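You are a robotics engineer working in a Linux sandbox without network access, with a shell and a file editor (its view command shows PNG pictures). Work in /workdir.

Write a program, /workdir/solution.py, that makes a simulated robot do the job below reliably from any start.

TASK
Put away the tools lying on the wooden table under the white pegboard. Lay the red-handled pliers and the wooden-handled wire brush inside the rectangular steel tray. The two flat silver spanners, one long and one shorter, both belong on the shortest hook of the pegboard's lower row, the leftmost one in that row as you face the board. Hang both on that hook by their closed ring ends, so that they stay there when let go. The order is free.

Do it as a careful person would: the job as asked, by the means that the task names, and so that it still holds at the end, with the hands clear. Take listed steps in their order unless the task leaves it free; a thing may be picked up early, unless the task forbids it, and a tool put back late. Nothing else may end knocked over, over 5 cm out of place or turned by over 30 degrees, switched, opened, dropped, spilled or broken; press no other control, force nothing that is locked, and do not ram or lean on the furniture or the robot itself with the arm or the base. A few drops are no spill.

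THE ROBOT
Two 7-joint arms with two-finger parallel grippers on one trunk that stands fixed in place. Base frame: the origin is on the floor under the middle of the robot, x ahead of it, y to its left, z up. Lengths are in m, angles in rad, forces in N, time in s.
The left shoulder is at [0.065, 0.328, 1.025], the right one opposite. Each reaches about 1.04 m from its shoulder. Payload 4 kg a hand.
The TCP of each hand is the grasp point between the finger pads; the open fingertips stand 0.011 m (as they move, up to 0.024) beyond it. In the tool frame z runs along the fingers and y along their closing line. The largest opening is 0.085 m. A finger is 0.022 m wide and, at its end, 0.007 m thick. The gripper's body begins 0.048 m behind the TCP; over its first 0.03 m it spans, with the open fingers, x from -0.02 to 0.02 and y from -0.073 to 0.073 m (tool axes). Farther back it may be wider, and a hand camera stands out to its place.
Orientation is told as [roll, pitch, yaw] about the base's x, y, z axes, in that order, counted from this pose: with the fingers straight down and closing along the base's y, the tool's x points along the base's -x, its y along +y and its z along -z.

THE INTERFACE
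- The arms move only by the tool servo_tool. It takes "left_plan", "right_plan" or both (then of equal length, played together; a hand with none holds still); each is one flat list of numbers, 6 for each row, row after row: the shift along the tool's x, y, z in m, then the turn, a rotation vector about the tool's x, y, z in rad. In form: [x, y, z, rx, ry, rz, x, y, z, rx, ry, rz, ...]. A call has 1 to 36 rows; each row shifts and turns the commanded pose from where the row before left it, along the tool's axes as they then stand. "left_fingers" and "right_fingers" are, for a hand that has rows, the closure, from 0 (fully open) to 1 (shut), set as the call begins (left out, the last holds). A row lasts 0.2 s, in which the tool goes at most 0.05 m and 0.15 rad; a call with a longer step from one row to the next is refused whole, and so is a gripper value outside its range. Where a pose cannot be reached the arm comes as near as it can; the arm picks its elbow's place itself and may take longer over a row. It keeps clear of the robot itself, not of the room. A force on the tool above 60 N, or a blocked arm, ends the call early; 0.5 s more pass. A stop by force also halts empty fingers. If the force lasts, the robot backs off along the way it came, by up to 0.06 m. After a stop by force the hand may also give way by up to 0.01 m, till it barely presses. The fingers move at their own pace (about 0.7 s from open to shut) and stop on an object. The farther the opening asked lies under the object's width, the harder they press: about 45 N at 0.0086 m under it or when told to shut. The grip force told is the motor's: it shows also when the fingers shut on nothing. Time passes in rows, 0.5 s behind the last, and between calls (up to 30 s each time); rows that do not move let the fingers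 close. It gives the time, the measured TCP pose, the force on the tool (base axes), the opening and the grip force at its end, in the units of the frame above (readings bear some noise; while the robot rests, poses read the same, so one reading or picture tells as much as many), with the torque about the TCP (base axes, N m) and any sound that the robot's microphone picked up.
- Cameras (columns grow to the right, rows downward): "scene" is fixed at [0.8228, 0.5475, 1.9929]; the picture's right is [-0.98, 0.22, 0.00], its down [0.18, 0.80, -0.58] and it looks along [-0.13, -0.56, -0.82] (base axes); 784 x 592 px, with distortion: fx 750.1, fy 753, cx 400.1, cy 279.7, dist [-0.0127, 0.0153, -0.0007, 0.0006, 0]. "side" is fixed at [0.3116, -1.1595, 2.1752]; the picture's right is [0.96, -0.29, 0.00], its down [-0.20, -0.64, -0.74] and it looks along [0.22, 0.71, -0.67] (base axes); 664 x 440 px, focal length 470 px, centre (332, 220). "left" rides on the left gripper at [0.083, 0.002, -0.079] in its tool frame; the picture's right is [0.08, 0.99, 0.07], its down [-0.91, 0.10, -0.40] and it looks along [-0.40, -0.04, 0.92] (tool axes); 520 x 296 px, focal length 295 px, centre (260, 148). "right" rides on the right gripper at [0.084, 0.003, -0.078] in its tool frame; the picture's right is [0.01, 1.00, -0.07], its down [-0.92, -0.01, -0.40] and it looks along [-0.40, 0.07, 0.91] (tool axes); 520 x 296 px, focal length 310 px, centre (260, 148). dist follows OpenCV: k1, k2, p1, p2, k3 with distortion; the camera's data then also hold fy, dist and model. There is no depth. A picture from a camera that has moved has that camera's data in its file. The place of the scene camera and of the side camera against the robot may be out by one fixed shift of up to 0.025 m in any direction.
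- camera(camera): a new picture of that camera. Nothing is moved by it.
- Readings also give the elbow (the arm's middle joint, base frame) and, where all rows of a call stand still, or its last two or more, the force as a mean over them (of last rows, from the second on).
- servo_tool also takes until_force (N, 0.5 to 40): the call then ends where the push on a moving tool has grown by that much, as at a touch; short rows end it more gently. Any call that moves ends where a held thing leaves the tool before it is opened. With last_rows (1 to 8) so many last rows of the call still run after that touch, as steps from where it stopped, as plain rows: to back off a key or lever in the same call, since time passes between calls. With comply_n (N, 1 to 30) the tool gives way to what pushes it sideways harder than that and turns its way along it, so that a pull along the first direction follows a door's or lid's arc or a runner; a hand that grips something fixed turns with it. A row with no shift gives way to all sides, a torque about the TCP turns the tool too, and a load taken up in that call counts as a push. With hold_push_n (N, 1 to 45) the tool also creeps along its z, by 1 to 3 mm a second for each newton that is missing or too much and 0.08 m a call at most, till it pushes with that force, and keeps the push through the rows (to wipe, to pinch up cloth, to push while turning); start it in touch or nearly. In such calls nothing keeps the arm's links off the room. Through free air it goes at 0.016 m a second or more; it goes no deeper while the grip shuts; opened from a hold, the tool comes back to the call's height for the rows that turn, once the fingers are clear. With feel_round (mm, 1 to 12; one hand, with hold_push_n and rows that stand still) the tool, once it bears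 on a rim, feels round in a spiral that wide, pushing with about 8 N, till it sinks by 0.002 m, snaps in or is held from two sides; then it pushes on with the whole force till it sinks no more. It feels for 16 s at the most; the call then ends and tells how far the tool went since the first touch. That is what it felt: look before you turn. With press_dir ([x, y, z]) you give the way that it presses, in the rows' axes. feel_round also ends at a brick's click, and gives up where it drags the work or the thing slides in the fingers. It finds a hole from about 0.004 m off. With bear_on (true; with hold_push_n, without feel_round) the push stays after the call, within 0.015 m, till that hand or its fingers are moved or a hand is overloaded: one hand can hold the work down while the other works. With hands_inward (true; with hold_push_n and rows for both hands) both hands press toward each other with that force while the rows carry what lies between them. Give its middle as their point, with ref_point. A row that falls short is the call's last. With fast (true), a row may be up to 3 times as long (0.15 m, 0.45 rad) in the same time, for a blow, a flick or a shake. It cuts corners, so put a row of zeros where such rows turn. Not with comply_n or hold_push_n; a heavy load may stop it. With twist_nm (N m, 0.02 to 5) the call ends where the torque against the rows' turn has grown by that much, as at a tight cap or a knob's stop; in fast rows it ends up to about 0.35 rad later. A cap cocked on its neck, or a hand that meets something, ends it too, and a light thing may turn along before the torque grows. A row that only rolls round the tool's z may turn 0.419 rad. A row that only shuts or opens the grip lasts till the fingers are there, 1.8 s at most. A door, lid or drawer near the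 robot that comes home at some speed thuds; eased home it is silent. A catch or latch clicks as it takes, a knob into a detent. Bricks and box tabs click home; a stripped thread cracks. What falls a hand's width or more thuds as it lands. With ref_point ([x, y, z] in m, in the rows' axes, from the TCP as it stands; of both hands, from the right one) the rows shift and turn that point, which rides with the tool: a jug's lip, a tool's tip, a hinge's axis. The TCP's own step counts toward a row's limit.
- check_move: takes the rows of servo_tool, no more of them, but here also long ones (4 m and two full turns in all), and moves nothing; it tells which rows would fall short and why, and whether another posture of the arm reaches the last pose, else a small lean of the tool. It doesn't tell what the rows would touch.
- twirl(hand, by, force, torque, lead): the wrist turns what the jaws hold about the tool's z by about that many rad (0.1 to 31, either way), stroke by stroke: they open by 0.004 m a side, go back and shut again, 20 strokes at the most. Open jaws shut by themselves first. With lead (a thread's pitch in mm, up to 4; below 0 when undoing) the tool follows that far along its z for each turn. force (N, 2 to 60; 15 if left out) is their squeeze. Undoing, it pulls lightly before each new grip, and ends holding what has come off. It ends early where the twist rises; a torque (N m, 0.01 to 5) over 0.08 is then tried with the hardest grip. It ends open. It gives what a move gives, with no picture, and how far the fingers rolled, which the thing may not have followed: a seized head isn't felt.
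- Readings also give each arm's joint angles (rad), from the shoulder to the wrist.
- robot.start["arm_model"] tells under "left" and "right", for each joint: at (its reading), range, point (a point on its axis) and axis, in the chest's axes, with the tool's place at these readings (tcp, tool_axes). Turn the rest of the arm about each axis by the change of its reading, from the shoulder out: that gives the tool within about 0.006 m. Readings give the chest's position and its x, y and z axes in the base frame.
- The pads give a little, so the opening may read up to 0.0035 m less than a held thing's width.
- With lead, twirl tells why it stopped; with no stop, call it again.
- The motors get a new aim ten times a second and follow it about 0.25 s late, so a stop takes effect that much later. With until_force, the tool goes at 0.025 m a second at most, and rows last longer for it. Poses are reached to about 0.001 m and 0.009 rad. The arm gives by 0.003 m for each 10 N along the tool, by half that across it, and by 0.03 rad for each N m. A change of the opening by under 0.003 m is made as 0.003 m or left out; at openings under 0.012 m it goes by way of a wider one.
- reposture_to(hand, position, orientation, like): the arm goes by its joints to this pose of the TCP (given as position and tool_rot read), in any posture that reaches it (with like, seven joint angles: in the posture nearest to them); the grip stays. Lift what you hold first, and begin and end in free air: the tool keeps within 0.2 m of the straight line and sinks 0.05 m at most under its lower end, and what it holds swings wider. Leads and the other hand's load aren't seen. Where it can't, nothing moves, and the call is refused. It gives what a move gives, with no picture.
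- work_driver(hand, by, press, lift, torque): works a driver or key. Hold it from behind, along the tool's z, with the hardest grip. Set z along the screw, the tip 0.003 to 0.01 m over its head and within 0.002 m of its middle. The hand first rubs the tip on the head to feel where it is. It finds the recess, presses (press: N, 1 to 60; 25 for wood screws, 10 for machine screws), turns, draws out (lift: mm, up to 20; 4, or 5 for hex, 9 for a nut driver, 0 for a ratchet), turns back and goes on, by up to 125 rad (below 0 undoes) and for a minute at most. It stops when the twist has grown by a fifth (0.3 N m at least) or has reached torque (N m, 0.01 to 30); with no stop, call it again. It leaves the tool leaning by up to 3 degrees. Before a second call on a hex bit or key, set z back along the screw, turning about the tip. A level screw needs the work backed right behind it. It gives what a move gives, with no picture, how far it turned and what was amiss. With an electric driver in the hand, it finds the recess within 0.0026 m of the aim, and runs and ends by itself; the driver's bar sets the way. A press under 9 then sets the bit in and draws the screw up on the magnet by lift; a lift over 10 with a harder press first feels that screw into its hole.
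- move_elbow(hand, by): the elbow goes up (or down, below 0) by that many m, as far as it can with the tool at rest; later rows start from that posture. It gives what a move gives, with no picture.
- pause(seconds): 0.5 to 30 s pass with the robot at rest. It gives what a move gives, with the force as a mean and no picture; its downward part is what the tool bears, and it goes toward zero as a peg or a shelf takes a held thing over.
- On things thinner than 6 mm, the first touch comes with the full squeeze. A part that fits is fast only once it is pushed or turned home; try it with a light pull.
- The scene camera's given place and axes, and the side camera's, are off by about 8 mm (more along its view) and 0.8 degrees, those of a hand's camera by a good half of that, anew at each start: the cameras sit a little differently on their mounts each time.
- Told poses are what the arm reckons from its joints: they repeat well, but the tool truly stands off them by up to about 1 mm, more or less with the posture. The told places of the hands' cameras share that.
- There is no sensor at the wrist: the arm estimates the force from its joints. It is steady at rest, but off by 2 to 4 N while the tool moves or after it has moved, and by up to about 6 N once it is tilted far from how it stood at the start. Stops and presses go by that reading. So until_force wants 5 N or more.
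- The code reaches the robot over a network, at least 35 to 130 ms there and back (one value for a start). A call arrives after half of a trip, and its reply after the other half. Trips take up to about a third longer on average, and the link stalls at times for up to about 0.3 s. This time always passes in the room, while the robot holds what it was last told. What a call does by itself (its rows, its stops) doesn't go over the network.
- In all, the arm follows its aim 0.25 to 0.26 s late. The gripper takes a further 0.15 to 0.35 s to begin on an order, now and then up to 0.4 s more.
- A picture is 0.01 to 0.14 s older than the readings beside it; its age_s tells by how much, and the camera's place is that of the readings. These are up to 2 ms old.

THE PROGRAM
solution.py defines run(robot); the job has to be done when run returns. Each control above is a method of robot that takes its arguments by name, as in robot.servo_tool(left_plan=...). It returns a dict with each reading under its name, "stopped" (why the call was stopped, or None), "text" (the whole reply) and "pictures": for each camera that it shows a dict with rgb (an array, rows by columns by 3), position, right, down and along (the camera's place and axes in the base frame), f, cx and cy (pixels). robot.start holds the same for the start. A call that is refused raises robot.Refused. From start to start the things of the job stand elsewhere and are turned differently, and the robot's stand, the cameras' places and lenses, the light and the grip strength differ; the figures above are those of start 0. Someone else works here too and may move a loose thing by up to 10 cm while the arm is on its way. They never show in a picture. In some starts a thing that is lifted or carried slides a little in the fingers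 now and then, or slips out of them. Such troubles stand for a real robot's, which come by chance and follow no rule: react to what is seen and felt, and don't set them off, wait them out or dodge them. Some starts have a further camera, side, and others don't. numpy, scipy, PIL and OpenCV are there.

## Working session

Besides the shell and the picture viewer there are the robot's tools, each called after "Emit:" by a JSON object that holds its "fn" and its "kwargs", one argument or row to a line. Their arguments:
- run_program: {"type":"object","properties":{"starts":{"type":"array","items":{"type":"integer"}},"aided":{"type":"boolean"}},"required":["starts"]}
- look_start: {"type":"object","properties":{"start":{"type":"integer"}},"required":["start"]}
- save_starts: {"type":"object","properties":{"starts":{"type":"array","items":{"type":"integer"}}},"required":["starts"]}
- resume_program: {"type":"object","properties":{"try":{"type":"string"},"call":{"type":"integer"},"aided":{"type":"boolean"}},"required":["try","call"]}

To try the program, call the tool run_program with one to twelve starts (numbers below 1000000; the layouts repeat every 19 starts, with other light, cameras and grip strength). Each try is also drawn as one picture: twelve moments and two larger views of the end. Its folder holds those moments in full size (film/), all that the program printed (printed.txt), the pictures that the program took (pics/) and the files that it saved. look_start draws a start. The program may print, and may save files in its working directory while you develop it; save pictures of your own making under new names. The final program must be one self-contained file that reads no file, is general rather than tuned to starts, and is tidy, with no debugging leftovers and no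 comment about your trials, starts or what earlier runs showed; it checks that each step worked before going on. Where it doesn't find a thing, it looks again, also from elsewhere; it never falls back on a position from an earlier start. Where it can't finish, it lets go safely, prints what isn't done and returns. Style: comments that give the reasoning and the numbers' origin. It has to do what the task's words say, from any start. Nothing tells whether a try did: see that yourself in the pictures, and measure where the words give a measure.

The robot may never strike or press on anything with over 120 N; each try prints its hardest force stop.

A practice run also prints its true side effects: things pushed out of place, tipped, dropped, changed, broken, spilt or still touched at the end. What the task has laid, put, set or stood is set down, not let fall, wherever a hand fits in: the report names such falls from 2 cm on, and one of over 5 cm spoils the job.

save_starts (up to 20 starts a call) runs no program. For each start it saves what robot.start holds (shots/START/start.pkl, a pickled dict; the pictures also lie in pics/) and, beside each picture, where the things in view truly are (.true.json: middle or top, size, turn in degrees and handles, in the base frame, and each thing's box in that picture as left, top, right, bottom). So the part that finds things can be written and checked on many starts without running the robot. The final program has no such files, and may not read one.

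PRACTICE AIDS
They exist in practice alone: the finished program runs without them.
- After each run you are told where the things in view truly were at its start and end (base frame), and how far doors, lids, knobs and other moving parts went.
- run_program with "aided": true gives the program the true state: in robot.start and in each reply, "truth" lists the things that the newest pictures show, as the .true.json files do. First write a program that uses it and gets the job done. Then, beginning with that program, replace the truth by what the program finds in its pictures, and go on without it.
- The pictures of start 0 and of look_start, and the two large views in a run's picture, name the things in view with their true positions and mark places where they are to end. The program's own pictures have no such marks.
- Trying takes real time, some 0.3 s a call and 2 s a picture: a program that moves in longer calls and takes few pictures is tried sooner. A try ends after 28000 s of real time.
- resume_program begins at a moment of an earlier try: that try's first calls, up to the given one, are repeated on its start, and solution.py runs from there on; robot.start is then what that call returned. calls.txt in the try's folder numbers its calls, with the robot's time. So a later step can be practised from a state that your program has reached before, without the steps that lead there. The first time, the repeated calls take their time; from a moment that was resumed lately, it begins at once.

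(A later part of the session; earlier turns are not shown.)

```bash
cd /workdir/dev; sed -n 520,1000p final.py
```

```text
        risky |= within(room.board, hand)[..., 0] > -off_board
        costs = (costs + 50 * risky.any(-1)
                 + self.kin.effort(np.stack([self.in_free_air(poses), poses], 1)))
        for choice in np.argsort(costs)[:3]:
            if np.isfinite(costs[choice]) and self.travel(poses[choice]):
                return self.look()
        raise Trouble(f"the {self.side} camera can't get to where it should look from")


# --------------------------------------------------------------------------------------
# The pegboard. Its holes give its plane, and serve to calibrate the hand cameras.
# --------------------------------------------------------------------------------------

HOLE_PITCH = 0.024  # it only gives the first guess of the distance


def regular(spots, pitch=None):
    """How well each spot has three neighbours at one common distance, and that distance."""
    if len(spots) < 12:
        return np.zeros(len(spots)), 1.0
    gaps = cKDTree(spots).query(spots, 4)[0][:, 1:]
    pitch = pitch or np.median(gaps)
    return np.exp(-((gaps / pitch - 1) / 0.04) ** 2).mean(1), pitch


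def guess_board(view):
    """The upright plane on which a view's spots form a square grid, and how many do.
    The pose's x points into the board, from the middle of the holes seen."""
    eye, ahead = view.pose[:3, 3], np.arctan2(view.pose[1, 2], view.pose[0, 2])
    planes = shift(*eye) @ turn(Z, ahead + np.arange(-60, 60, 0.5) * DEG) @ shift(1.0)
    plane = max(planes, key=lambda plane: regular(view.holes_on(plane))[0].sum())
    weights, pitch = regular(view.holes_on(plane))
    plane = plane @ shift(HOLE_PITCH / pitch - 1)
    return weights.sum(), plane @ shift(0, *weights @ view.holes_on(plane) / (weights.sum() + 1e-9))


def pair_holes(ours, theirs, leeway):
    """Pairs of indices of the same holes in two views, by a vote for the views' offset.
    The holes come in patches, so an offset by a whole pitch gets fewer votes."""
    offsets = ours[:, None] - theirs
    pairs = np.argwhere(np.abs(offsets).max(-1) < leeway)
    if len(pairs) < 15:
        return pairs[:0]
    offsets = offsets[pairs[:, 0], pairs[:, 1]]
    votes = cKDTree(offsets).query_ball_point(offsets, 0.006, return_length=True)
    return pairs[np.linalg.norm(offsets - offsets[votes.argmax()], axis=1) < 0.006]


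def adjust(views, board, doubt):
    """Bundle adjustment: the error of the camera's mount and the board's plane with which
    all views agree on the holes. `doubt` is how far off the given plane may be, in m and in
    rad. The views' poses are corrected in place."""
    told = np.array([view.pose for view in views])
    rays = np.vstack([view.holes for view in views])
    owner = np.repeat(np.arange(len(views)), [len(view.holes) for view in views])
    # Expected errors: of the mount, of the guessed plane, and of the arm in each posture.
    spread = np.r_[0.004, 0.004, 0.01, [0.01] * 3, doubt, doubt,
                   ([0.0004] * 3 + [0.001] * 3) * len(views)]

    def unfold(x):
        x = x * spread
        poses = told @ nudge(x[:6]) @ [nudge(error) for error in x[8:].reshape(-1, 6)]
        plane = board @ shift(x[6]) @ turn(Z, x[7])
        turned = np.einsum("kij,kj->ki", poses[owner, :3, :3], rays)
        return poses, plane, *meet(poses[owner, :3, 3], turned, plane)

    def pairs_at(x, leeway):
        spots = unfold(x)[2]
        index = [np.flatnonzero(owner == k) for k in range(len(views))]
        return np.vstack([np.column_stack([a[pairs[:, 0]], b[pairs[:, 1]]])
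                          for k, a in enumerate(index) for b in index[:k]
                          for pairs in [pair_holes(spots[a], spots[b], leeway)]]).T

    def misfit(x, a, b):
        _, _, spots, depths = unfold(x)
        pixels = (spots[a] - spots[b]) * views[0].focal / np.hypot(depths[a], depths[b])[:, None]
        return np.r_[np.arctan(pixels.ravel() / 1.5) * 3, x]  # false pairs count only so much

    x = np.zeros(len(spread))
    for leeway in (0.035, 0.012, 0.003):
        a, b = pairs_at(x, leeway)
        fit = least_squares(misfit, x, args=(a, b), max_nfev=12)
        x = fit.x
    if len(a) < 80 or np.median(np.abs(fit.fun[:2 * len(a)])) > 0.6:  # that is 0.3 px
        raise Trouble("the views of the pegboard don't agree")
    poses, plane, spots, _ = unfold(x)
    for view, pose in zip(views, poses):
        view.pose = pose
    return nudge(x[:6] * spread[:6]), plane, spots[np.unique(a)]


# --------------------------------------------------------------------------------------
# The things. Outlines are in mm, read off close pictures that were rectified to the table;
# x runs along a thing, from its middle, and z = 0 is what it lies on. Seen from above, the
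# thing is to the right of each line.
# --------------------------------------------------------------------------------------


def both_sides(*lines):
    return [[(x, side * y, *z) for x, y, *z in line][::side] for line in lines for side in (1, -1)]


def arc(x, radius, first, last, y=0):
    angles = np.linspace(first, last, 19) * DEG
    return np.column_stack([x + radius * np.cos(angles), y + radius * np.sin(angles)])


def along_lines(lines, spacing, level=None):
    """Evenly spaced points (m) on polylines (mm), and the lines' directions there."""
    points, directions = [], []
    for line in lines:
        line = np.array([(*point, level)[:3] for point in line]) / 1000
        run = np.r_[0, np.cumsum(np.linalg.norm(np.diff(line, axis=0), axis=1))]
        stops = np.linspace(0, run[-1], int(run[-1] / spacing) + 2)
        ends = np.column_stack([np.interp(stops, run, values) for values in line.T])
        points.append((ends[1:] + ends[:-1]) / 2)
        directions.append(unit(np.diff(ends, axis=0)))
    return np.vstack(points), np.vstack(directions)


class Shape:
    """A thing as it looks from above while it lies on one of its faces."""

    def __init__(self, outline, level, top, holds=(), ends=(), fingertips=0, gapes=False):
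        lines = [along_lines(lines, 0.0025, level) for lines in outline.values()]
        self.points, self.directions = np.hstack(lines)
        self.colours = np.repeat(list(outline), [len(points) for points, _ in lines])
        self.outward = np.cross(Z, self.directions)
        x = self.points[:, 0] / np.abs(self.points[:, 0]).max()
        parts = np.array([x < -0.7, np.abs(x) <= 0.7, x > 0.7])
        self.parts = parts / parts.sum(1, keepdims=True)  # to average over each end and the middle
        self.level, self.top = level / 1000, top / 1000  # heights of the outline, of the top
        self.holds = np.array(holds) / 1000  # x and width of places to grip, the balanced first
        self.ends = np.array(ends) / 1000  # x, y and width of further places to drag it by
        self.fingertips = fingertips / 1000  # how high they stay over the table
        self.gapes = gapes  # whether it has to be squeezed shut before it is carried


class Thing:
    def __init__(self, name, *shapes):
        self.name, self.shapes = name, shapes
        self.shape, self.pose, self.scale = shapes[0], None, 1.0
        self.scales_seen = []
        self.last_seen = None  # where to begin looking for it while its pose isn't known
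        self.slips = 0
        self.may_be_perched = False

    def note(self, match):
        self.scales_seen.append(match.scale)
        self.shape, self.pose, self.scale = match.shape, match.pose, np.median(self.scales_seen)
        self.last_seen = match.pose[:3, 3]

    @property
    def outline(self):
        return self.shape.points * self.scale

    @property
    def footprint(self):
        return self.outline[::3] * [1, 1, 0]


def body(thing):
    """Points that fill a thing's outline where it lies, by strokes from there to its axis."""
    outline = thing.shape.points * thing.scale
    shares = np.linspace(0, 1, int(np.abs(outline[:, 1]).max() / 0.001))
    outline = np.vstack([outline, outline + 0.0012 * thing.shape.directions])
    return place(thing.pose, np.vstack([outline * [1, share, 1] for share in shares]))


class Spanner(Thing):
    """A combination spanner, with its ring towards +x. Its jaw slants to either side,
    depending on the face it lies on, so of that only the throat is drawn."""

    def __init__(self, name, ring, head, shaft, thickness):
        (x, outer, inner), (head_x, head_radius) = ring, head

        def rim(radius, first, last, z):
            return [(*point, z) for point in arc(x, radius, first, last)]

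        def width(at):
            return 2 * np.interp(at, *np.transpose(shaft)) + 1

        hole = rim(inner, 0, 180, thickness)
        outline = both_sides(arc(head_x, head_radius, 130, 40), arc(head_x - 2, inner - 2, 0, 80),
                             shaft, rim(outer - 0.5, 135, 0, thickness - 1), hole)
        holds = [(at, width(at)) for at in (-3, -18, 12)]
        ends = [(at, 0, width(at)) for at in (-0.6 * x, 0.65 * x)]
        ends += [(head_x, 0, 2 * head_radius), (x, 0, 2 * outer)]
        super().__init__(name, Shape({STEEL: outline}, 0.6 * thickness, thickness, holds, ends, -1))
        self.prong = 1  # the one it was last brought to: 1 is the left, -1 the right
        self.sizes = np.array([x, outer, inner, thickness]) / 1000
        # The ring as the hand that holds it sees it: the upper face within its rounded rim,
        # the flanks, and the far side of the hole's lower edge.
        flank = [(x, outer, thickness - 1.5), *rim(outer, 90, 125, 1)]
        self.ring_lines = along_lines(both_sides(rim(0.95 * outer, 0, 180, thickness), hole, flank,
                                                 rim(inner, 0, 45, 0)), 0.002)

    @property
    def ring(self):
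        x, _, _, thickness = self.sizes * self.scale
        return shift(x, 0, thickness / 2)


def the_tray():
    rim = [(-149, 0), *arc(-139, 10, 180, 90, 99), *arc(139, 10, 90, 0, 99), (149, 0)]
    return Thing("tray", Shape({STEEL: both_sides(rim)}, 44, 45))


def the_brush():
    back = [(-133, 0), (-131, 7), (-122, 11.5), (-90, 12), (-20, 10), (-8, 10.5), (12, 14.5),
            (118, 14.5), (129, 11), (133, 0)]
    holds = [(25, 30), (50, 30), (-25, 20.5), (75, 30), (-50, 21.5)]
    outline = {ORANGE: both_sides(back, arc(-123, 4, 0, 180))}
    return Thing("wire brush", Shape(outline, 33, 40, holds, [(105, 0, 30), (-95, 0, 24)], 14))


def the_pliers():
    """The pliers shut, and hinged open about their rivet in steps of 6 degrees. They are held
    by the handles only: the steel head is too smooth, and too far from the point of balance."""
    handle = [(-86, 20), (-82, 26.5), (-50, 26.5), (-20, 24.5), (0, 22.5), (11, 23), (16, 18),
              (14, 8), (7, 6), (-2, 9), (-30, 12.5), (-60, 14.5), (-82, 14.5), (-86, 20)]
    shank, jaw = [(16, 17.5), (34, 11), (46, 12.5)], [(46, 12.5), (66, 12.5), (86, 6), (86, 0)]

    def hinged(line, degrees):
        return (np.array(line) - [46, 0]) @ turn(Z, -degrees * DEG)[:2, :2] + [46, 0]

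    shapes = []
    for gape in range(0, 31, 6):
        outline = {RED: both_sides(hinged(handle, -gape / 2)),
                   STEEL: both_sides(hinged(shank, -gape / 2), hinged(jaw, gape / 2))}
        holds = [(max(5, gape - 18), 67)] if gape else [(5, 48), (-20, 51)]
        x, y = hinged([-50, 20], -gape / 2)
        ends = [(50, 0, 25 + gape / 6), (x, y, 13), (x, -y, 13)]
        shapes.append(Shape(outline, 9, 18, holds, ends, 1, gapes=gape > 0))
    return Thing("pliers", *shapes)


def the_spanners():
    long = [(-86, 15.5), (-70, 12.7), (-40, 11.4), (0, 11), (70, 10.4), (90, 10.8), (101, 12.5)]
    short = [(-72, 12), (-58, 10), (-33, 9), (0, 8.6), (58, 8.3), (74, 8.6), (83, 10)]
    return (Spanner("long spanner", (114.5, 18.1, 12.5), (-107, 25), long, 13.6),
            Spanner("short spanner", (94.5, 14, 9.7), (-88, 19.5), short, 11))


# --------------------------------------------------------------------------------------
# The room: what is known of the board, the table and the things on it.
# --------------------------------------------------------------------------------------

PRONG_Y = 0.011
TRAY_FLOOR = 0.002
CELL = 0.0025
# The map of the table, in the hook's axes: generous about a table as wide as the board.
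MAP_X, MAP_Y = np.arange(-0.8, 0, CELL), np.arange(-1.15, 0.35, CELL)


def distance_from(mask):
    return ndimage.distance_transform_edt(~mask) * CELL


def grown(mask, by):
    return distance_from(mask) <= by


def wider_than(mask, width):
    return grown(~grown(~mask, width / 2), width / 2)


class Room:
    def __init__(self):
        self.board = None  # on the board at the hook; x into the board, y to the left, z up
        self.table = 0.8  # the height of its top; a usual one, until it is measured
        self.table_touched = False
        self.tray, self.spanners = the_tray(), the_spanners()
        # In the order of work: the brush needs a whole side of the tray.
        self.tools = [the_brush(), the_pliers(), *self.spanners]
        self.hung, self.laid = [], []  # what was let go on the hook, and in the tray
        # Maps: where the table isn't known to be bare, where what covers it is white or green,
        # and what lies off the table or beyond its two ends.
        self.covered = np.ones((len(MAP_X), len(MAP_Y)), bool)
        self.pale, self.green = np.zeros((2, *self.covered.shape), bool)
        self.off_table, self.beside_table = np.zeros((2, *self.covered.shape), bool)
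        self.beside_table[np.ix_(MAP_X > -0.6, (MAP_Y < -0.95) | (MAP_Y > 0.25))] = True

    @property
    def ground(self):
        """The hook's axes, lowered to the table."""
        return shift(z=self.table - self.board[2, 3]) @ self.board

    @property
    def free_prong(self):
        return -self.hung[0].prong if self.hung else 1

    def chart(self, level=0.0):
        """The map's points, so high over the table."""
        return place(self.ground, lattice(MAP_X, MAP_Y, [level])).reshape(len(MAP_X), -1, 3)

    def from_above(self, view, image, level=0.0):
        """An image of a view laid on the map, and where it shows the map."""
        layers = view.sample(np.dstack([image, view.clear]), self.chart(level))
        return layers[..., :-1], cv2.erode(layers[..., -1], np.ones((7, 7))) > 0.99

    def cells(self, points):
        x, y, _ = np.moveaxis(within(self.board, points), -1, 0)
        return tuple(np.clip(np.rint((v - axis[0]) / CELL).astype(int), 0, len(axis) - 1)
                     for v, axis in ((x, MAP_X), (y, MAP_Y)))

    def mask_of(self, points):
        mask = np.zeros_like(self.covered)
        mask[self.cells(points)] = True
        return mask

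    def lying(self, *but):
        return [thing for thing in (self.tray, *self.tools)
                if thing not in but and thing.pose is not None]

    def note_touch(self, height):
        for thing in self.lying():
            thing.pose = shift(z=height - self.table) @ thing.pose
        self.table, self.table_touched = height, True

    def laid_flat(self, pose):
        return shift(*pose[:2, 3], self.table) @ turn(Z, heading(pose))

    def is_perched(self, thing):
        """Whether the thing lies on top of something else, with one end at least."""
        return thing.pose[2, 3] > self.table + 0.003

    def note_clutter(self, views):
        """Map what these views show on the table besides the tools and the tray. Bare wood
        has one hue, and no sharp edges across its grain, which runs along the board."""
        votes, known = np.zeros((4, *self.covered.shape)), np.zeros_like(self.covered)
        for view in views:
            detail = blur(view.light, 1) - blur(view.light, 4)
            layers, seen = self.from_above(
                view, np.dstack([view.hue, view.colours[..., STEEL], view.light, detail]))
            hue, (steel, light, detail) = layers[..., :2], np.moveaxis(layers[..., 2:], -1, 0)
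            wooden = seen & (steel < 0.3)
            if wooden.sum() < 2000:
                continue
            wood, white = np.median(hue[wooden], 0), steel * (light > np.median(light[wooden]))
            # Sheen on the wood weakens its hue by up to a third, but doesn't turn it.
            weaker, turned = hue @ wood / (wood @ wood) - 1, hue @ unit(wood[::-1] * [1, -1])
            across_grain = np.gradient(detail, axis=1)
            unlike = np.abs([weaker / 0.45, turned / 0.05, across_grain / 0.018]).max(0)
            eye, hidden = view.pose[:3, 3], [np.empty((0, 3))]
            for thing in self.lying():
                for share in (0, 0.5, 1):
                    rays = body(thing) + (share * thing.shape.top - thing.shape.level) * Z - eye
                    hidden.append(eye + rays * (self.table - eye[2]) / rays[:, 2:])
            hidden = grown(self.mask_of(np.vstack(hidden)), 0.012)
            known, seen = known | (seen & hidden), seen & ~hidden
            votes += seen * np.array([np.minimum(unlike, 1.7), white, hue[..., 0] < -0.2, seen])
        odd, pale, green, weight = votes
        found = ~grown(~grown(wider_than(odd > weight, 0.005), 0.015), 0.015)
        self.covered = np.where(weight > 0, wider_than(found, 0.015), self.covered & ~known)
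        self.pale = np.where(weight > 0, pale > 0.5 * weight, self.pale)
        self.green = np.where(weight > 0, green > 0.4 * weight, self.green)

    def note_table_edges(self):
        """The table is the rectangle about the largest bare patch, less what overhangs it."""
        patches, _ = ndimage.label(wider_than(~self.covered, 0.04))
        bare = patches == np.bincount(patches[patches > 0]).argmax()
        bare &= ~grown(self.mask_of(body(self.tray)), 0.03)
        rows, columns = (np.flatnonzero(count > 0.15 * count.max())
                         for count in (bare.sum(1), bare.sum(0)))
        self.off_table[:] = True
        self.off_table[rows[0]:, columns[0]:columns[-1]] = False
        self.beside_table = ~grown(~self.off_table, 0.04)
        self.beside_table[:rows[0]] = False

    def obstacles(self, but):
        """For the tray and then each other obstacle, the map of the distance from it, negative
        inside, and its height. Heights of clutter go by its looks: wide and white is paper,
        anything else that is wide or green a sieve or the cup, and the rest stones or a scoop.
        Furniture may stand next to the table's ends."""
        clutter = self.covered & ~grown(self.off_table | self.mask_of(body(but)), 0.015)
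        clutter &= ~grown(wider_than(clutter & self.pale, 0.08), 0.04)
        tall = grown(wider_than(clutter, 0.08) | wider_than(self.green, 0.015), 0.04)
        found = [(self.mask_of(body(thing)), thing.pose[2, 3] - self.table + thing.shape.top)
                 for thing in self.lying(but)]
        found += [(clutter, 0.035), (clutter & tall, 0.12), (self.beside_table, 1.0)]
        return [(distance_from(mask) - distance_from(~mask), top)
                for mask, top in found if mask.any()]

    def bare_distance(self, but):
        taken = self.mask_of(np.vstack([body(thing) for thing in self.lying(but)]))
        return distance_from(self.covered | self.off_table | taken)

    def is_over_tray(self, points):
        half_size = np.abs(self.tray.outline).max(0)
        return (np.abs(within(self.tray.pose, points)) < half_size)[:, :2].all()

    def lies_in_tray(self, tool):
        return (tool.pose is not None and self.tray.pose is not None and not self.is_perched(tool)
                and self.is_over_tray(place(tool.pose, tool.outline)))


# --------------------------------------------------------------------------------------
# Finding things on the table: a search over the whole map, then a fit in the pictures.
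# --------------------------------------------------------------------------------------

SOFT, SHARP = (3, 1.5, 0.6, 0.6), (1.5, 0.6, 0.6, 0.6)  # pixels of blur in the rounds of a fit
ASIDE = 0.003  # how far from an outline its two sides' colours are read; half a ring's wall
# A thing matches itself with a likeness of 0.46 to 0.9, and clutter with up to 0.4.
LIKELY, SURE = 0.43, 0.65
# Steel mirrors what it has fallen on, so then its colour is hardly trusted. In several views at
# once a thing then matches with 0.35 or more, and clutter with up to 0.24.
MIRRORING, LIKELY_IN_SPACE = 0.25, 0.28


def climb(score, start, steps, rounds=SOFT):
    """The numbers near start for which score(numbers, softness) is highest, and that score.
    Each round halves the steps and looks at sharper edges."""
    best = np.array(start, float)
    moves = lattice(*[(0, -step, step) if step else [0] for step in steps])
    for halving, softness in enumerate(rounds):
        for _ in range(6):
            tries = best + moves / 2**halving
            scores = score(tries.T, softness)
            best = tries[scores.argmax()]
            if scores.argmax() == 0:
                break
    return best, scores.max()


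class Template:
    """A shape as it would show in some views near a pose. `seen` is the share in sight of
    whichever of its parts is hidden most, and `trust` how far steel is taken to look grey."""

    def __init__(self, views, shape, pose, scale, trust=1.0):
        sights = np.array([view.sample(view.clear, place(pose, shape.points * scale))
                           for view in views])
        weights = sights / np.maximum(sights.sum(0), 1)
        self.shape, self.trust = shape, np.where(shape.colours == STEEL, trust, 1)
        self.views = [(view, weight) for view, weight in zip(views, weights) if weight.any()]
        self.shares = shape.parts @ weights.sum(0) + 1e-6
        self.seen = self.shares.min()

    def fit(self, poses, scales, softness, ends_count=1):
        """Each point of the outline is to have the thing's colour on its inner side, and an
        edge or the end of that colour; shadows have only edges. Two straight edges fit the
        middle of any tool, so the ends have to fit by themselves."""
        shape = self.shape
        scaled = shape.points * np.reshape(scales, (-1, 1, 1))
        points, *sides = (place(poses, scaled + off * shape.outward) for off in (0, -ASIDE, ASIDE))
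        directions = shape.directions @ np.swapaxes(poses[:, :3, :3], 1, 2)
        own = np.s_[:, np.arange(len(shape.colours)), shape.colours]
        fit = np.zeros(points.shape[:2])
        for view, weight in self.views:
            edge = view.on_edges(points, directions, softness)
            inner, outer = (view.sample(view.colours, side)[own] for side in sides)
            # Paper and wire mesh have the hue of steel, and differ from it only in lightness.
            step = np.subtract(*(view.sample(view.light, side) for side in sides))
            outer *= 1 - inner * (1 - np.exp(-(step / 0.4) ** 2))
            in_colour = edge * (0.25 + 0.45 * inner) + 0.5 * (inner - outer)
            fit += weight * (self.trust * in_colour + (1 - self.trust) * edge)
        parts = np.maximum(fit @ shape.parts.T / self.shares, 0.01)
        return np.exp(np.average(np.log(parts), 1, self.shares * [ends_count, 1, ends_count]))


class Match(Template):
    """The best fit of a shape in the plane of a pose. Its likeness runs from 0 to about 1."""

    def __init__(self, views, shape, pose, scale):
        super().__init__(views, shape, pose, scale)

        def score(numbers, softness):
            x, y, angle, size = numbers
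            fit = self.fit(pose @ shift(x, y) @ turn(Z, angle), size, softness)
            # A shaft without its ends doesn't show where along it the thing lies.
            return fit - 25 * (size - scale) ** 2 - 600 * (1 - self.seen) * x**2

        # The size shows only when both ends do.
        (x, y, angle, self.scale), _ = climb(score, [0, 0, 0, scale],
                                             [0.002, 0.002, 0.02, 0.016 * (self.seen > 0.6)])
        self.pose = pose @ shift(x, y) @ turn(Z, angle)
        self.likeness, = self.fit(self.pose[None], self.scale, 1.5)
        self.in_sight = self.seen > (0.25 if self.likeness > SURE else 0.6)


def candidates(room, views, shape, scale, height=0.0, trust=1.0):
```

```bash
cd /workdir/dev; sed -n 1000,1500p final.py
```

```text
def candidates(room, views, shape, scale, height=0.0, trust=1.0):
    """The five poses, so high over the table, where the shape's edges and colours fit best."""
    used = [0, 1, *np.unique(shape.colours) + 2]
    total, weight = 0, 0
    for view in views:
        layers, seen = room.from_above(view, np.dstack([view.rgb, view.colours]),
                                       height + shape.level)
        layers = np.dstack([edge_field(layers[..., :3]), layers[..., 3:]])
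        total, weight = total + layers[..., used] * seen[..., None], weight + seen
    box, = ndimage.find_objects(np.int8(weight > 0))
    half = int(np.linalg.norm(shape.points, axis=1).max() * scale / CELL) + 4
    chart = np.float32(total / np.maximum(weight, 1)[..., None])[box]
    chart = np.pad(blur(chart, 1), [(half, half), (half, half), (0, 0)])
    shares = shape.parts.sum(0)[:, None]
    own = np.diag([0, 0, trust, 1, 1])[shape.colours + 2]
    found = []
    for turned in turn(Z, np.arange(0, 360, 4) * DEG):
        stamp = np.zeros((2 * half + 1, 2 * half + 1, len(used)), np.float32)
        # The map's columns count along y and its rows along x.
        edges = doubled(place(turned, shape.directions)[:, 1::-1]) @ np.eye(2, 5)
        for side, values in ((0, edges), (-1, 1.1 * own), (1, -0.9 * own)):
            points = place(turned, shape.points * scale + side * ASIDE * shape.outward)
            rows, columns, _ = np.rint(points / CELL).astype(int).T + half
            np.add.at(stamp, (rows, columns), values[:, used] * shares)
        scores = cv2.matchTemplate(chart, stamp, cv2.TM_CCORR)
        for _ in range(3):
            row, column = np.unravel_index(scores.argmax(), scores.shape)
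            spot = shift(MAP_X[box[0]][row], MAP_Y[box[1]][column], height)
            found.append((scores[row, column], room.ground @ spot @ turned))
            cv2.circle(scores, (int(column), int(row)), 16, 0, -1)
    poses = []
    for _, pose in sorted(found, key=lambda entry: -entry[0]):
        if len(poses) < 5 and all(apart(pose, other) > 0.03 for other in poses):
            poses.append(pose)
    return poses


def fit_in_space(views, thing, pose, table):
    """The best pose, raised and tilted at will, whose axis lies in the first picture where that
    of the given pose does, and its likeness. The other pictures first tell the heights of this
    axis by the straight middle; then the ends tell the place along it and the way round."""
    shape, eye = thing.shape, views[0].pose[:3, 3]

    def refined(pose, tries, ends_count):
        template = Template(views, shape, pose, thing.scale, MIRRORING)
        sights = place(pose, ENDS + shape.level * Z) - eye

        def moved(back, front, x, y, angle):
            a, b = (eye + np.multiply.outer(1 + rise / sight[2], sight)
                    for rise, sight in zip((back, front), sights))
            dx, dy, dz = unit(b - a).T
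            return (shift(*(a + b).T / 2) @ turn(Z, np.arctan2(dy, dx) + angle)
                    @ turn(Y, -np.arcsin(dz)) @ shift(x, y, -shape.level))

        def score(numbers, softness):
            poses = moved(*numbers)
            sunk = table - 0.008 - place(poses, ENDS)[..., 2].min(1)
            return template.fit(poses, thing.scale, softness, ends_count) - 20 * sunk.clip(0)

        best, _ = climb(score, tries[score(tries.T, 3).argmax()],
                        [0.004, 0.004, 0.002 * ends_count, 0.002, 0.02])
        return moved(*best)

    def likeness(pose):
        template = Template(views, shape, pose, thing.scale, MIRRORING)
        return template.fit(pose[None], thing.scale, 1.5)[0] * (template.seen > 0.6)

    rises = np.arange(-0.02, ABOVE_CLUTTER + 0.02, 0.006) + table - pose[2, 3]
    axis = refined(pose, lattice(rises, rises, [0], [0], [0]), 0)
    slides = lattice(*[(-0.008, 0, 0.008)] * 2, np.arange(-0.06, 0.06, 0.003), [0], [0])
    pose = max((refined(axis @ turn(Z, angle), slides, 1) for angle in (0, np.pi)), key=likeness)
    return pose, likeness(pose)


def locate_in_space(room, views, thing, *guesses):
    """Update the pose of a thing that has fallen, and so may lie on others or lean on them."""
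    poses = [pose for pose in guesses if pose is not None]
    for height in (0.01, 0.06, 0.11):
        poses += candidates(room, views[:1], thing.shape, thing.scale, height, MIRRORING)[:3]
    others = [room.mask_of(body(other)) for other in room.lying(room.tray, thing)]
    thing.pose, best = None, LIKELY_IN_SPACE
    for pose, likeness in (fit_in_space(views, thing, pose, room.table) for pose in poses):
        axis = room.cells(place(pose, np.linspace(*ENDS)))
        if likeness > best and all(other[axis].mean() < 0.6 for other in others):
            # The outline of a rounded thing isn't at one level, so its height is a little vague.
            is_flat = pose[2, 3] - room.table < 0.2 * thing.shape.top + 0.004
            thing.pose, best = room.laid_flat(pose) if is_flat else pose, likeness


def locate(room, views, things):
    """Update those things that the views should show, and return the ones seen; one that
    isn't there loses its pose. The best matches go first and claim their place, so that no
    thing is taken for another."""
    taken, matches, seen = np.zeros_like(room.covered), [], []
    for thing in things:
        old = None if thing.pose is None else Match(views, thing.shape, thing.pose, thing.scale)
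        if old and not old.in_sight:
            if thing is not room.tray:
                taken |= room.mask_of(body(thing))
            continue
        thing.pose, found = None, [old] if old else []
        if not old or old.likeness < SURE:
            found += [Match(views, shape, pose, thing.scale) for shape in thing.shapes
                      for pose in candidates(room, views, shape, thing.scale)]
        matches += [(match, thing) for match in found if match.in_sight and match.likeness > LIKELY]
    for match, thing in sorted(matches, key=lambda entry: -entry[0].likeness):
        ground = room.mask_of(body(match)) & (thing is not room.tray)
        if thing.pose is None and (ground & taken).sum() <= 0.4 * ground.sum():
            thing.note(match)
            taken |= ground
            seen.append(thing)
    return seen


def table_height(room, views):
    """The height at which the views agree best on the grain of the wood."""
    grains = []
    for view in views:
        wood = view.clear * (view.colours < [0.4, 0.99, 0.2]).all(2)
        grains.append((blur(view.light, 1.2) - blur(view.light, 4)).clip(-0.02, 0.02)
                      * cv2.erode(wood, np.ones((15, 15))))
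    points = room.chart()[::2, ::3]

    def agreement(rise):
        seen = np.array([view.sample(grain, points + rise * Z)
                         for view, grain in zip(views, grains)])
        return (seen.sum(0) ** 2).sum() / (seen**2).sum()

    rough = max(np.arange(-0.15, 0.1, 0.003), key=agreement)
    return room.table + max(rough + np.arange(-0.003, 0.003, 0.0005), key=agreement)


# --------------------------------------------------------------------------------------
# The hook: a plate with two short prongs whose tips turn up. In mm, in its own axes, as
# triangulated from close pictures.
# --------------------------------------------------------------------------------------

PLATE = along_lines(both_sides([(-2, 0, -4), (-2, 18, -4), (-2, 18, 23.6), (-2, 0, 23.6)]), 0.003)
PRONGS = along_lines(both_sides([(-6, 11, 0), (-49.4, 11, 2.5), (-58, 11, 20.5)]), 0.002)
WIRE_RADIUS = 0.0021


def hook_likeness(views, poses, softness):
    fits = []
    for view in views:
        (plate, along_plate), (wire, along_wire) = (
            (place(poses, points), directions @ poses[0, :3, :3].T)
            for points, directions in (PLATE, PRONGS))
        aside = WIRE_RADIUS * unit(np.cross(wire - view.pose[:3, 3], along_wire))
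        lines = (plate, along_plate), (wire + aside, along_wire), (wire - aside, along_wire)
        fits.append([view.on_edges(*line, softness).mean(1) for line in lines])
    return np.mean(fits, (0, 1))


def fit_hook(views, board, sideways, upwards):
    """The best places for the hook among these offsets on the board, each with its likeness."""
    poses = board @ shift(0, *lattice(sideways, upwards).T)
    scores = np.concatenate([hook_likeness(views, some, 1.5)
                             for some in np.array_split(poses, len(sideways))])
    found = []
    while len(found) < 3 and scores.max() > 0:
        pose = poses[scores.argmax()]
        scores[np.linalg.norm(poses[:, :3, 3] - pose[:3, 3], axis=1) < 0.05] = 0
        best, likeness = climb(
            lambda xyz, softness: hook_likeness(views, pose @ shift(*xyz), softness),
            np.zeros(3), [0.002] * 3, SHARP)
        found.append((likeness, pose @ shift(*best)))
    return found


def ring_in_hand(view, spanner, held):
    """Where a spanner is in the tool's axes, near where it was, and how well its ring fits.
    Between the pads it can slide and pivot; sideways it seems to stand off by what is left of
    the camera's error, and so does the hook."""
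    ring = held @ spanner.ring
    points, directions = spanner.ring_lines
    points = within(spanner.ring, points * spanner.scale)
    sight = -within(view.tool @ ring, view.pose[:3, 3])
    lever = -within(ring, [-PAD, 0, FINGERTIP])[0]

    def moved(farther, across, aside, tilt):
        # Only its size tells its distance, so that is searched apart from its place in the picture.
        way = sight + np.stack([across, aside], -1) @ [unit(np.cross(sight, Y)), Y]
        x, y, z = way.T * (1 + farther) - np.reshape(sight, (3,) + (1,) * np.ndim(farther))
        return ring @ shift(x, y, z) @ turn(Y, tilt - np.arctan2(z, x + lever))

    def score(numbers, softness):
        poses = view.tool @ moved(*numbers)
        placed = place(poses, points)
        fit = view.on_edges(placed, directions @ np.swapaxes(poses[:, :3, :3], 1, 2), softness)
        in_sight = view.sample(view.clear, placed).mean(1)
        return fit.mean(1) / in_sight.clip(0.7) - 20 * numbers[3] ** 2

    tries = lattice(np.arange(-0.2, 0.21, 0.025), np.arange(-36, 37) / 1000,
                    np.arange(-4.8, 5, 1.2) / 1000, [0])
    best, likeness = climb(score, tries[score(tries.T, 1.5).argmax()],
                           [0.012, 5e-4, 5e-4, 0.02], SHARP)
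    return moved(*best) @ np.linalg.inv(spanner.ring), likeness


def dark_width(view, board, top, bottom):
    """How wide the things are that hang before the white board, between these depths under
    the hook. Its holes don't count, as they take up less than half of any upright line."""
    across, down = np.arange(-45, 46) / 1000, np.arange(top, bottom, 0.001)
    light = view.sample(view.rgb.mean(2), place(board, lattice([-0.025], across, -down)))
    light = np.percentile(light.reshape(len(across), -1), 70, axis=1)
    return (light < 0.7 * light.max()).sum() / 1000


# --------------------------------------------------------------------------------------
# Planning. A grip is the tool's pose in the thing's axes; it has to suit both the place
# where the thing lies and the place where it is to go.
# --------------------------------------------------------------------------------------

# The way of a ring's middle onto a prong: x and z in the hook's axes, and how far the ring
# leans towards the board. It first lies nearly square to the upturned tip, then rounds the
# bend and comes upright.
THREADING = np.array([(-0.095, 0.06, 50), (-0.0675, 0.0345, 50), (-0.058, 0.0205, 50),
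                      (-0.0534, 0.011, 48), (-0.0484, 0.004, 34), (-0.042, 0.002, 20)])
LETTING_GO = 0.008  # the fingers open by only this much where room is short, as in the tray
RAKE_GAP = 0.02  # from a thing's far side to the fingers that are to rake it in
LEANS = (-22, 0, 18, 33, 45)  # beyond these, the camera or the plug box comes near the table
# Costs: an easy move has 1 to 5, a fingertip with no room at all 43.
DETOUR, HEMMED_IN = 6, 20


def fingertip(opening):
    """How far the fingers stand beyond the TCP: they swing on links 57 mm long."""
    return FINGERTIP - 0.057 + np.sqrt(0.057**2 - (opening / 2 - 0.0063) ** 2)


def hand_corners(opening):
    """Points on the fingers' backs, the knuckles, the plug box, the camera and the wrist."""
    tip, root = (opening / 2 + 0.007, fingertip(opening)), (opening / 2 + 0.03, -0.028)
    corners = np.vstack([
        *np.linspace([(-PAD, *tip), (PAD, *tip)], [(-0.018, *root), (0.018, *root)], 8),
        lattice([-0.02, 0.02], np.linspace(0, 0.07, 7), [-0.048, -0.08]),
        lattice([-0.063], [0.006, 0.02], np.linspace(-0.075, -0.115, 5)),
        lattice([0.07, 0.11], [0, 0.045], [-0.075, -0.11]),
        lattice([-0.04, 0.04], [0.04], [-0.2, -0.35])])
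    return np.vstack([corners, corners * [1, -1, 1]])


class Grip:
    """Fingers about a place of a thing, given by x, y and the direction in which the camera
    stands out. The hand leans that way; with a positive lean the camera is on top. The
    purpose is to "lay", "hang", "shut", "drag" or "rake" the thing."""

    def __init__(self, thing, purpose, where, width, lean, cost):
        (x, y, direction), self.purpose, self.cost = where, purpose, cost
        self.width = width * thing.scale
        self.opening = min(self.width + 0.018, WIDEST)
        # The pad's part that touches is under where its middle line is 15 mm over its tip.
        ahead = (0.015 - PAD * abs(np.sin(lean))) / np.cos(lean) - fingertip(min(width, 0.048))
        self.pose = (shift(x * thing.scale, y, thing.shape.fingertips + 0.015)
                     @ turn(Z, direction) @ turn(Y, -lean) @ turn(X, np.pi) @ shift(z=ahead))
        self.taking = place(self.pose, hand_corners(self.opening))
        self.leaving = place(self.pose, hand_corners(self.width + LETTING_GO))


def carrying_grips(thing):
    """Upright grips at the point of balance are best, the more so once the thing has slipped."""
    shape, grips = thing.shape, []
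    for x, width in shape.holds:
        off = abs(x - shape.holds[0, 0])
        cost = (20 * off + (off / 0.03) ** 2) * (1 + thing.slips)
        grips += [Grip(thing, "shut" if shape.gapes else "lay", (x, 0, direction), width,
                       lean * DEG, cost + (lean / 35) ** 2)
                  for lean in LEANS for direction in (0, np.pi)]
    return grips


def dragging_grips(thing):
    """While the table bears a thing, any end will do to hold it. One that lies across the
    arm's way is out of reach 0.2 m sooner, as the hand can only lean along it; spread fingers
    set down behind it can still rake it nearer."""
    grips = [Grip(thing, "drag", (x, y, direction), width, lean * DEG, (lean / 35) ** 2)
             for x, y, width in thing.shape.ends for lean in LEANS for direction in (0, np.pi)]
    x, width = thing.shape.holds[0]
    for side, lean in lattice([-1, 1], LEANS[2:]):
        behind = (x, side * (width / 2 + RAKE_GAP + PAD), side * np.pi / 2)
        grips.append(Grip(thing, "rake", behind, 0.05, lean * DEG, 10))
    return grips


def hanging_grips(spanner, arm):
    """Grips that point the fingers at the ring, so that the hand is about level at the hook
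    and its camera sees the ring. Only the fingers' corners reach the flat shaft, and they
    bear about 0.09 N m: so the grip stays within 25 mm of the point of balance."""
    grips = []
    for x, lean in lattice([0, 0.006, 0.012, 0.017], [42, 46, 50]):
        x *= (0.014 / spanner.shape.top) ** 2  # the lighter one may be held farther out
        grip = Grip(spanner, "hang", (x, 0, 0), spanner.shape.holds[2, 1], lean * DEG, 0)
        rim = place(spanner.ring, [[spanner.sizes[1], 0, spanner.shape.top / 2]])[0]
        _, down, depth = within(grip.pose @ arm.mount @ arm.mount_error, rim)
        hidden = max(0, -down - depth * arm.half_view + 0.012)  # with room for it to slip
        grip.cost = 150 * hidden + 30 * x * (spanner.shape.top / 0.014) ** 2 + (lean - 42) / 40
        grips.append(grip)
    return grips


def above(poses):
    """Paths from over the clutter down to these poses."""
    return np.stack([shift(z=ABOVE_CLUTTER) @ poses, poses], -3)


def tightness(gap):
    """The cost of a gap: nothing from 2 cm on, and steeply more under 6 mm, which is what
    seeing and moving may be off by together."""
    return (3 * np.clip(1 - gap / 0.02, 0, 1) ** 2 + 40 * np.clip(1 - gap / 0.006, 0, 1) ** 2
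            - 1000 * np.minimum(gap, 0))


class Planner:
    """Finds the next move of one thing: to its goal, or else to a better place on the table."""

    def __init__(self, room, thing):
        self.room, self.thing = room, thing
        self.obstacles = room.obstacles(but=thing)

    def gap(self, poses, points):
        """How near points, given in the thing's axes, come to anything. They have to stay on
        the same side of the tray's rim as the thing."""
        room, points = self.room, place(poses, points)
        cells, heights = room.cells(points), points[..., 2] - room.table
        (tray, rim), *others = self.obstacles
        side = np.sign(tray[room.cells(poses[..., None, :3, 3])])
        gaps = np.maximum(side * tray[cells], heights - rim)
        # The board's shelf is 0.1 m deep and 0.46 m over the table; the hand needs room to rise.
        gaps[(MAP_X[cells[0]] > -0.14) & (heights > 0.43 - ABOVE_CLUTTER)] = -1
        for distance, top in others:
            gaps = np.minimum(gaps, np.maximum(distance[cells], heights - top))
        return gaps.min(-1)

    def taking(self, arm, grip, poses):
        """What it costs to take the thing at each of these poses."""
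        return (grip.cost + arm.kin.effort(above(poses @ grip.pose))
                + tightness(self.gap(poses, grip.taking)))

    def takings(self, arms, grips):
        """The ways to take the thing where it lies, the cheapest first."""
        found = [(self.taking(arm, grip, self.thing.pose[None])[0], arm, grip)
                 for arm in arms for grip in grips]
        return sorted((way for way in found if np.isfinite(way[0])), key=lambda way: way[0])

    def leaving(self, arm, grip, poses):
        return arm.kin.effort(above(poses @ grip.pose)) + tightness(self.gap(poses, grip.leaving))

    @cached_property
    def in_tray(self):
        """Poses in the tray, and their costs. The first tool keeps to the far long side, which
        leaves the near side to the second."""
        tray, outline = self.room.tray, self.thing.footprint
        x, y, angle = lattice(np.arange(-48, 49, 12) / 1000, np.arange(-72, 73, 12) / 1000,
                              np.arange(0, 360, 7.5) * DEG).T
        local = shift(x, y, TRAY_FLOOR) @ turn(Z, angle)
        inside = (np.abs(tray.outline).max(0) - np.abs(place(local, outline)))[..., :2].min((1, 2))
        keep = inside > 0.011  # the walls slope in by 5 mm
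        poses, y = tray.pose @ local[keep], y[keep]
        gap = np.minimum(inside[keep] - 0.005, self.gap(poses, outline))
        costs = tightness(gap)
        if not any(self.room.lies_in_tray(other) for other in self.room.tools
                   if other is not self.thing):
            towards_robot = np.sign(y) * unit(within(tray.pose, np.zeros(3))[:2])[1]
            costs += 250 * np.clip(0.042 - np.abs(y), 0, None) + 6 * towards_robot.clip(0)
        poses, costs = poses[gap > 0.004], costs[gap > 0.004]
        # Setting a tool down on one edge gains 9 cm of reach; from 16 degrees it settles flat.
        half = self.thing.shape.holds[0, 1] / 2
        rise = shift(z=max(0.28 * half, 0.28 * (half + 0.017) - self.thing.shape.fingertips))
        return (np.vstack([poses, *(poses @ rise @ turn(X, side * 16 * DEG) for side in (1, -1))]),
                np.r_[costs, costs + 2.5, costs + 2.5])

    @cached_property
    def on_table(self):
        """Poses on bare parts of the table, and their costs."""
        x, y, angle = lattice(np.arange(-0.6, -0.15, 0.04), np.arange(-0.9, 0.2, 0.04),
                              np.arange(0, 360, 20) * DEG).T
        poses = self.room.ground @ shift(x, y) @ turn(Z, angle)
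        gap = self.room.bare_distance(self.thing)[
            self.room.cells(place(poses, self.thing.footprint))].min(-1)
        best = np.argsort(-gap)[:300]
        best = best[gap[best] > 0.012]
        return poses[best], tightness(gap[best] / 2)

    def onto_hook(self, ring):
        """The tool's poses that hang a ring, given in the tool's axes. Two rings don't fit
        side by side, so the first goes deep onto its prong and the second stays at the front
        of the other."""
        outer, inner = self.thing.sizes[1:3]
        deep = not self.room.hung
        # Halfway between touching its own prong with the hole and the other with the rim.
        y = self.room.free_prong * max(PRONG_Y, (outer + inner) / 2 - 0.0007)
        x, z, lean = np.vstack([THREADING, (-0.02 if deep else -0.04, 0.001, 6)]).T
        return (self.room.board @ shift(x, y, z) @ turn(Y, (lean - 90) * DEG)
                @ np.linalg.inv(ring))

    def to_goal(self, arm, grip):
        """The cost of bringing the thing to its goal in this grip, and its pose in the tray."""
        if grip.purpose == "hang":
            path = self.onto_hook(np.linalg.inv(grip.pose) @ self.thing.ring)
            return arm.kin.effort(np.array([[arm.in_free_air(path[0]), *path]]))[0], None
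        poses, costs = self.in_tray
        if not len(poses):
            return np.inf, None
        # Postures are dear to compute, so only for the roomiest of the poses in reach.
        rough = costs + tightness(self.gap(poses, grip.leaving))
        rough += 1000 * (arm.kin.spare_reach(above(poses @ grip.pose)).min(-1) < 0.007)
        few = np.argsort(rough)[:80]
        total = costs[few] + self.leaving(arm, grip, poses[few])
        return total.min(), poses[few[total.argmin()]]

    def carries(self, arms, takings):
        """Moves straight to the goal, and by way of another place on the table."""
        thing = self.thing
        if isinstance(thing, Spanner):
            last = [(arms[0], grip) for grip in hanging_grips(thing, arms[0])]
        else:
            last = [(arm, grip) for arm in arms for grip in carrying_grips(thing)]
        last = [(arm, grip, *self.to_goal(arm, grip)) for arm, grip in last]
        last = [move for move in last if np.isfinite(move[2])]
        # A grip for the hook gets its depth from the table, so a perched spanner goes there first.
        moves = [(cost + self.taking(arm, grip, thing.pose[None])[0], arm, grip, goal)
                 for arm, grip, cost, goal in last
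                 if grip.purpose == "lay" or not self.room.is_perched(thing)]
        detour = DETOUR + min((cost + grip.cost for _, grip, cost, _ in last), default=np.inf)
        if min((move[0] for move in moves), default=np.inf) > detour and len(self.on_table[0]):
            stops, costs = self.on_table
            onward = DETOUR + costs + np.min([cost + self.taking(arm, grip, stops)
                                              for arm, grip, cost, _ in last], 0)
            for cost, arm, grip in takings:
                total = cost + self.leaving(arm, grip, stops) + onward
                moves.append((total.min(), arm, grip, stops[total.argmin()]))
        return moves

    def drags(self, arms):
        """Moves that slide the thing to where it can be taken at its point of balance."""
        room, thing, here = self.room, self.thing, self.thing.pose[None]
        angle, way = lattice(np.arange(0, 360, 30) * DEG, [0.02, 0.04, 0.08, 0.12]).T
        slides = way * np.array([np.cos(angle), np.sin(angle)])
        paths = here @ shift(*np.multiply.outer(slides, np.linspace(0.1, 1, 10)))
        # On its way the thing may come as near to others as it is now.
        allowed = max(0, 0.008 - self.gap(here, thing.footprint)[0])
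        costs = HEMMED_IN + 10 * way + tightness(self.gap(paths, thing.footprint) + allowed).max(1)
        costs[room.off_table[room.cells(paths[:, -1, :3, 3] - 0.03 * room.board[:3, 0])]] = np.inf
        costs += np.min([self.taking(arm, grip, paths[:, -1])
                         for arm in arms for grip in carrying_grips(thing)], 0)
        moves = []
        for cost, arm, grip in self.takings(arms, dragging_grips(thing))[:12]:
            total = cost + costs + self.leaving(arm, grip, np.vstack(paths)).reshape(-1, 10).max(1)
            if grip.purpose == "rake":
                total[np.sin(angle) * np.sign(grip.pose[1, 3]) > -0.99] = np.inf
            moves.append((total.min(), arm, grip, paths[total.argmin(), -1]))
        return moves

    def next_move(self, arms, variety):
        """The cost, the arm, the grip and the thing's next pose (None for the hook, which the
        first arm serves). Costs are shaken by up to `variety`, so that what has failed isn't
        tried for ever."""
        thing = self.thing
        takings = self.takings(arms, carrying_grips(thing))
        if thing.shape.gapes:
            moves = [(*taking, thing.pose) for taking in takings]
        else:
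            moves = self.carries(arms, takings)
        if all(cost > HEMMED_IN for cost, *_ in takings) and not self.room.is_perched(thing):
            moves += self.drags(arms)
        return min(moves, key=lambda move: move[0] + variety * CHANCE.random(),
                   default=(np.inf, None, None, None))


# --------------------------------------------------------------------------------------
# Handling: one move of one thing, from the grip to the release.
# --------------------------------------------------------------------------------------

FEELING = 0.0075  # m/s; a stop comes 0.25 s late, which then adds only 2 mm or 6 N


class Mishap(Trouble):
    """A thing has moved or slipped, which says nothing against the plan."""


class Handling:
    def __init__(self, planner, arm, grip):
        self.planner, self.room, self.thing = planner, planner.room, planner.thing
        self.arm, self.grip = arm, grip
        self.held = None  # the thing's pose in the tool's axes

    def bring_to(self, goal):
        """Take the thing to its goal, or else back to where it lay."""
        origin, purpose = self.thing.pose, self.grip.purpose
        try:
            self.reach_down()
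            if purpose == "lay":
                self.pick_up()
                self.lay(goal)
            elif purpose == "hang":
                self.pick_up()
                self.hang()
            elif purpose == "shut":
                self.arm.move(opening=0, rest=4)
            else:
```

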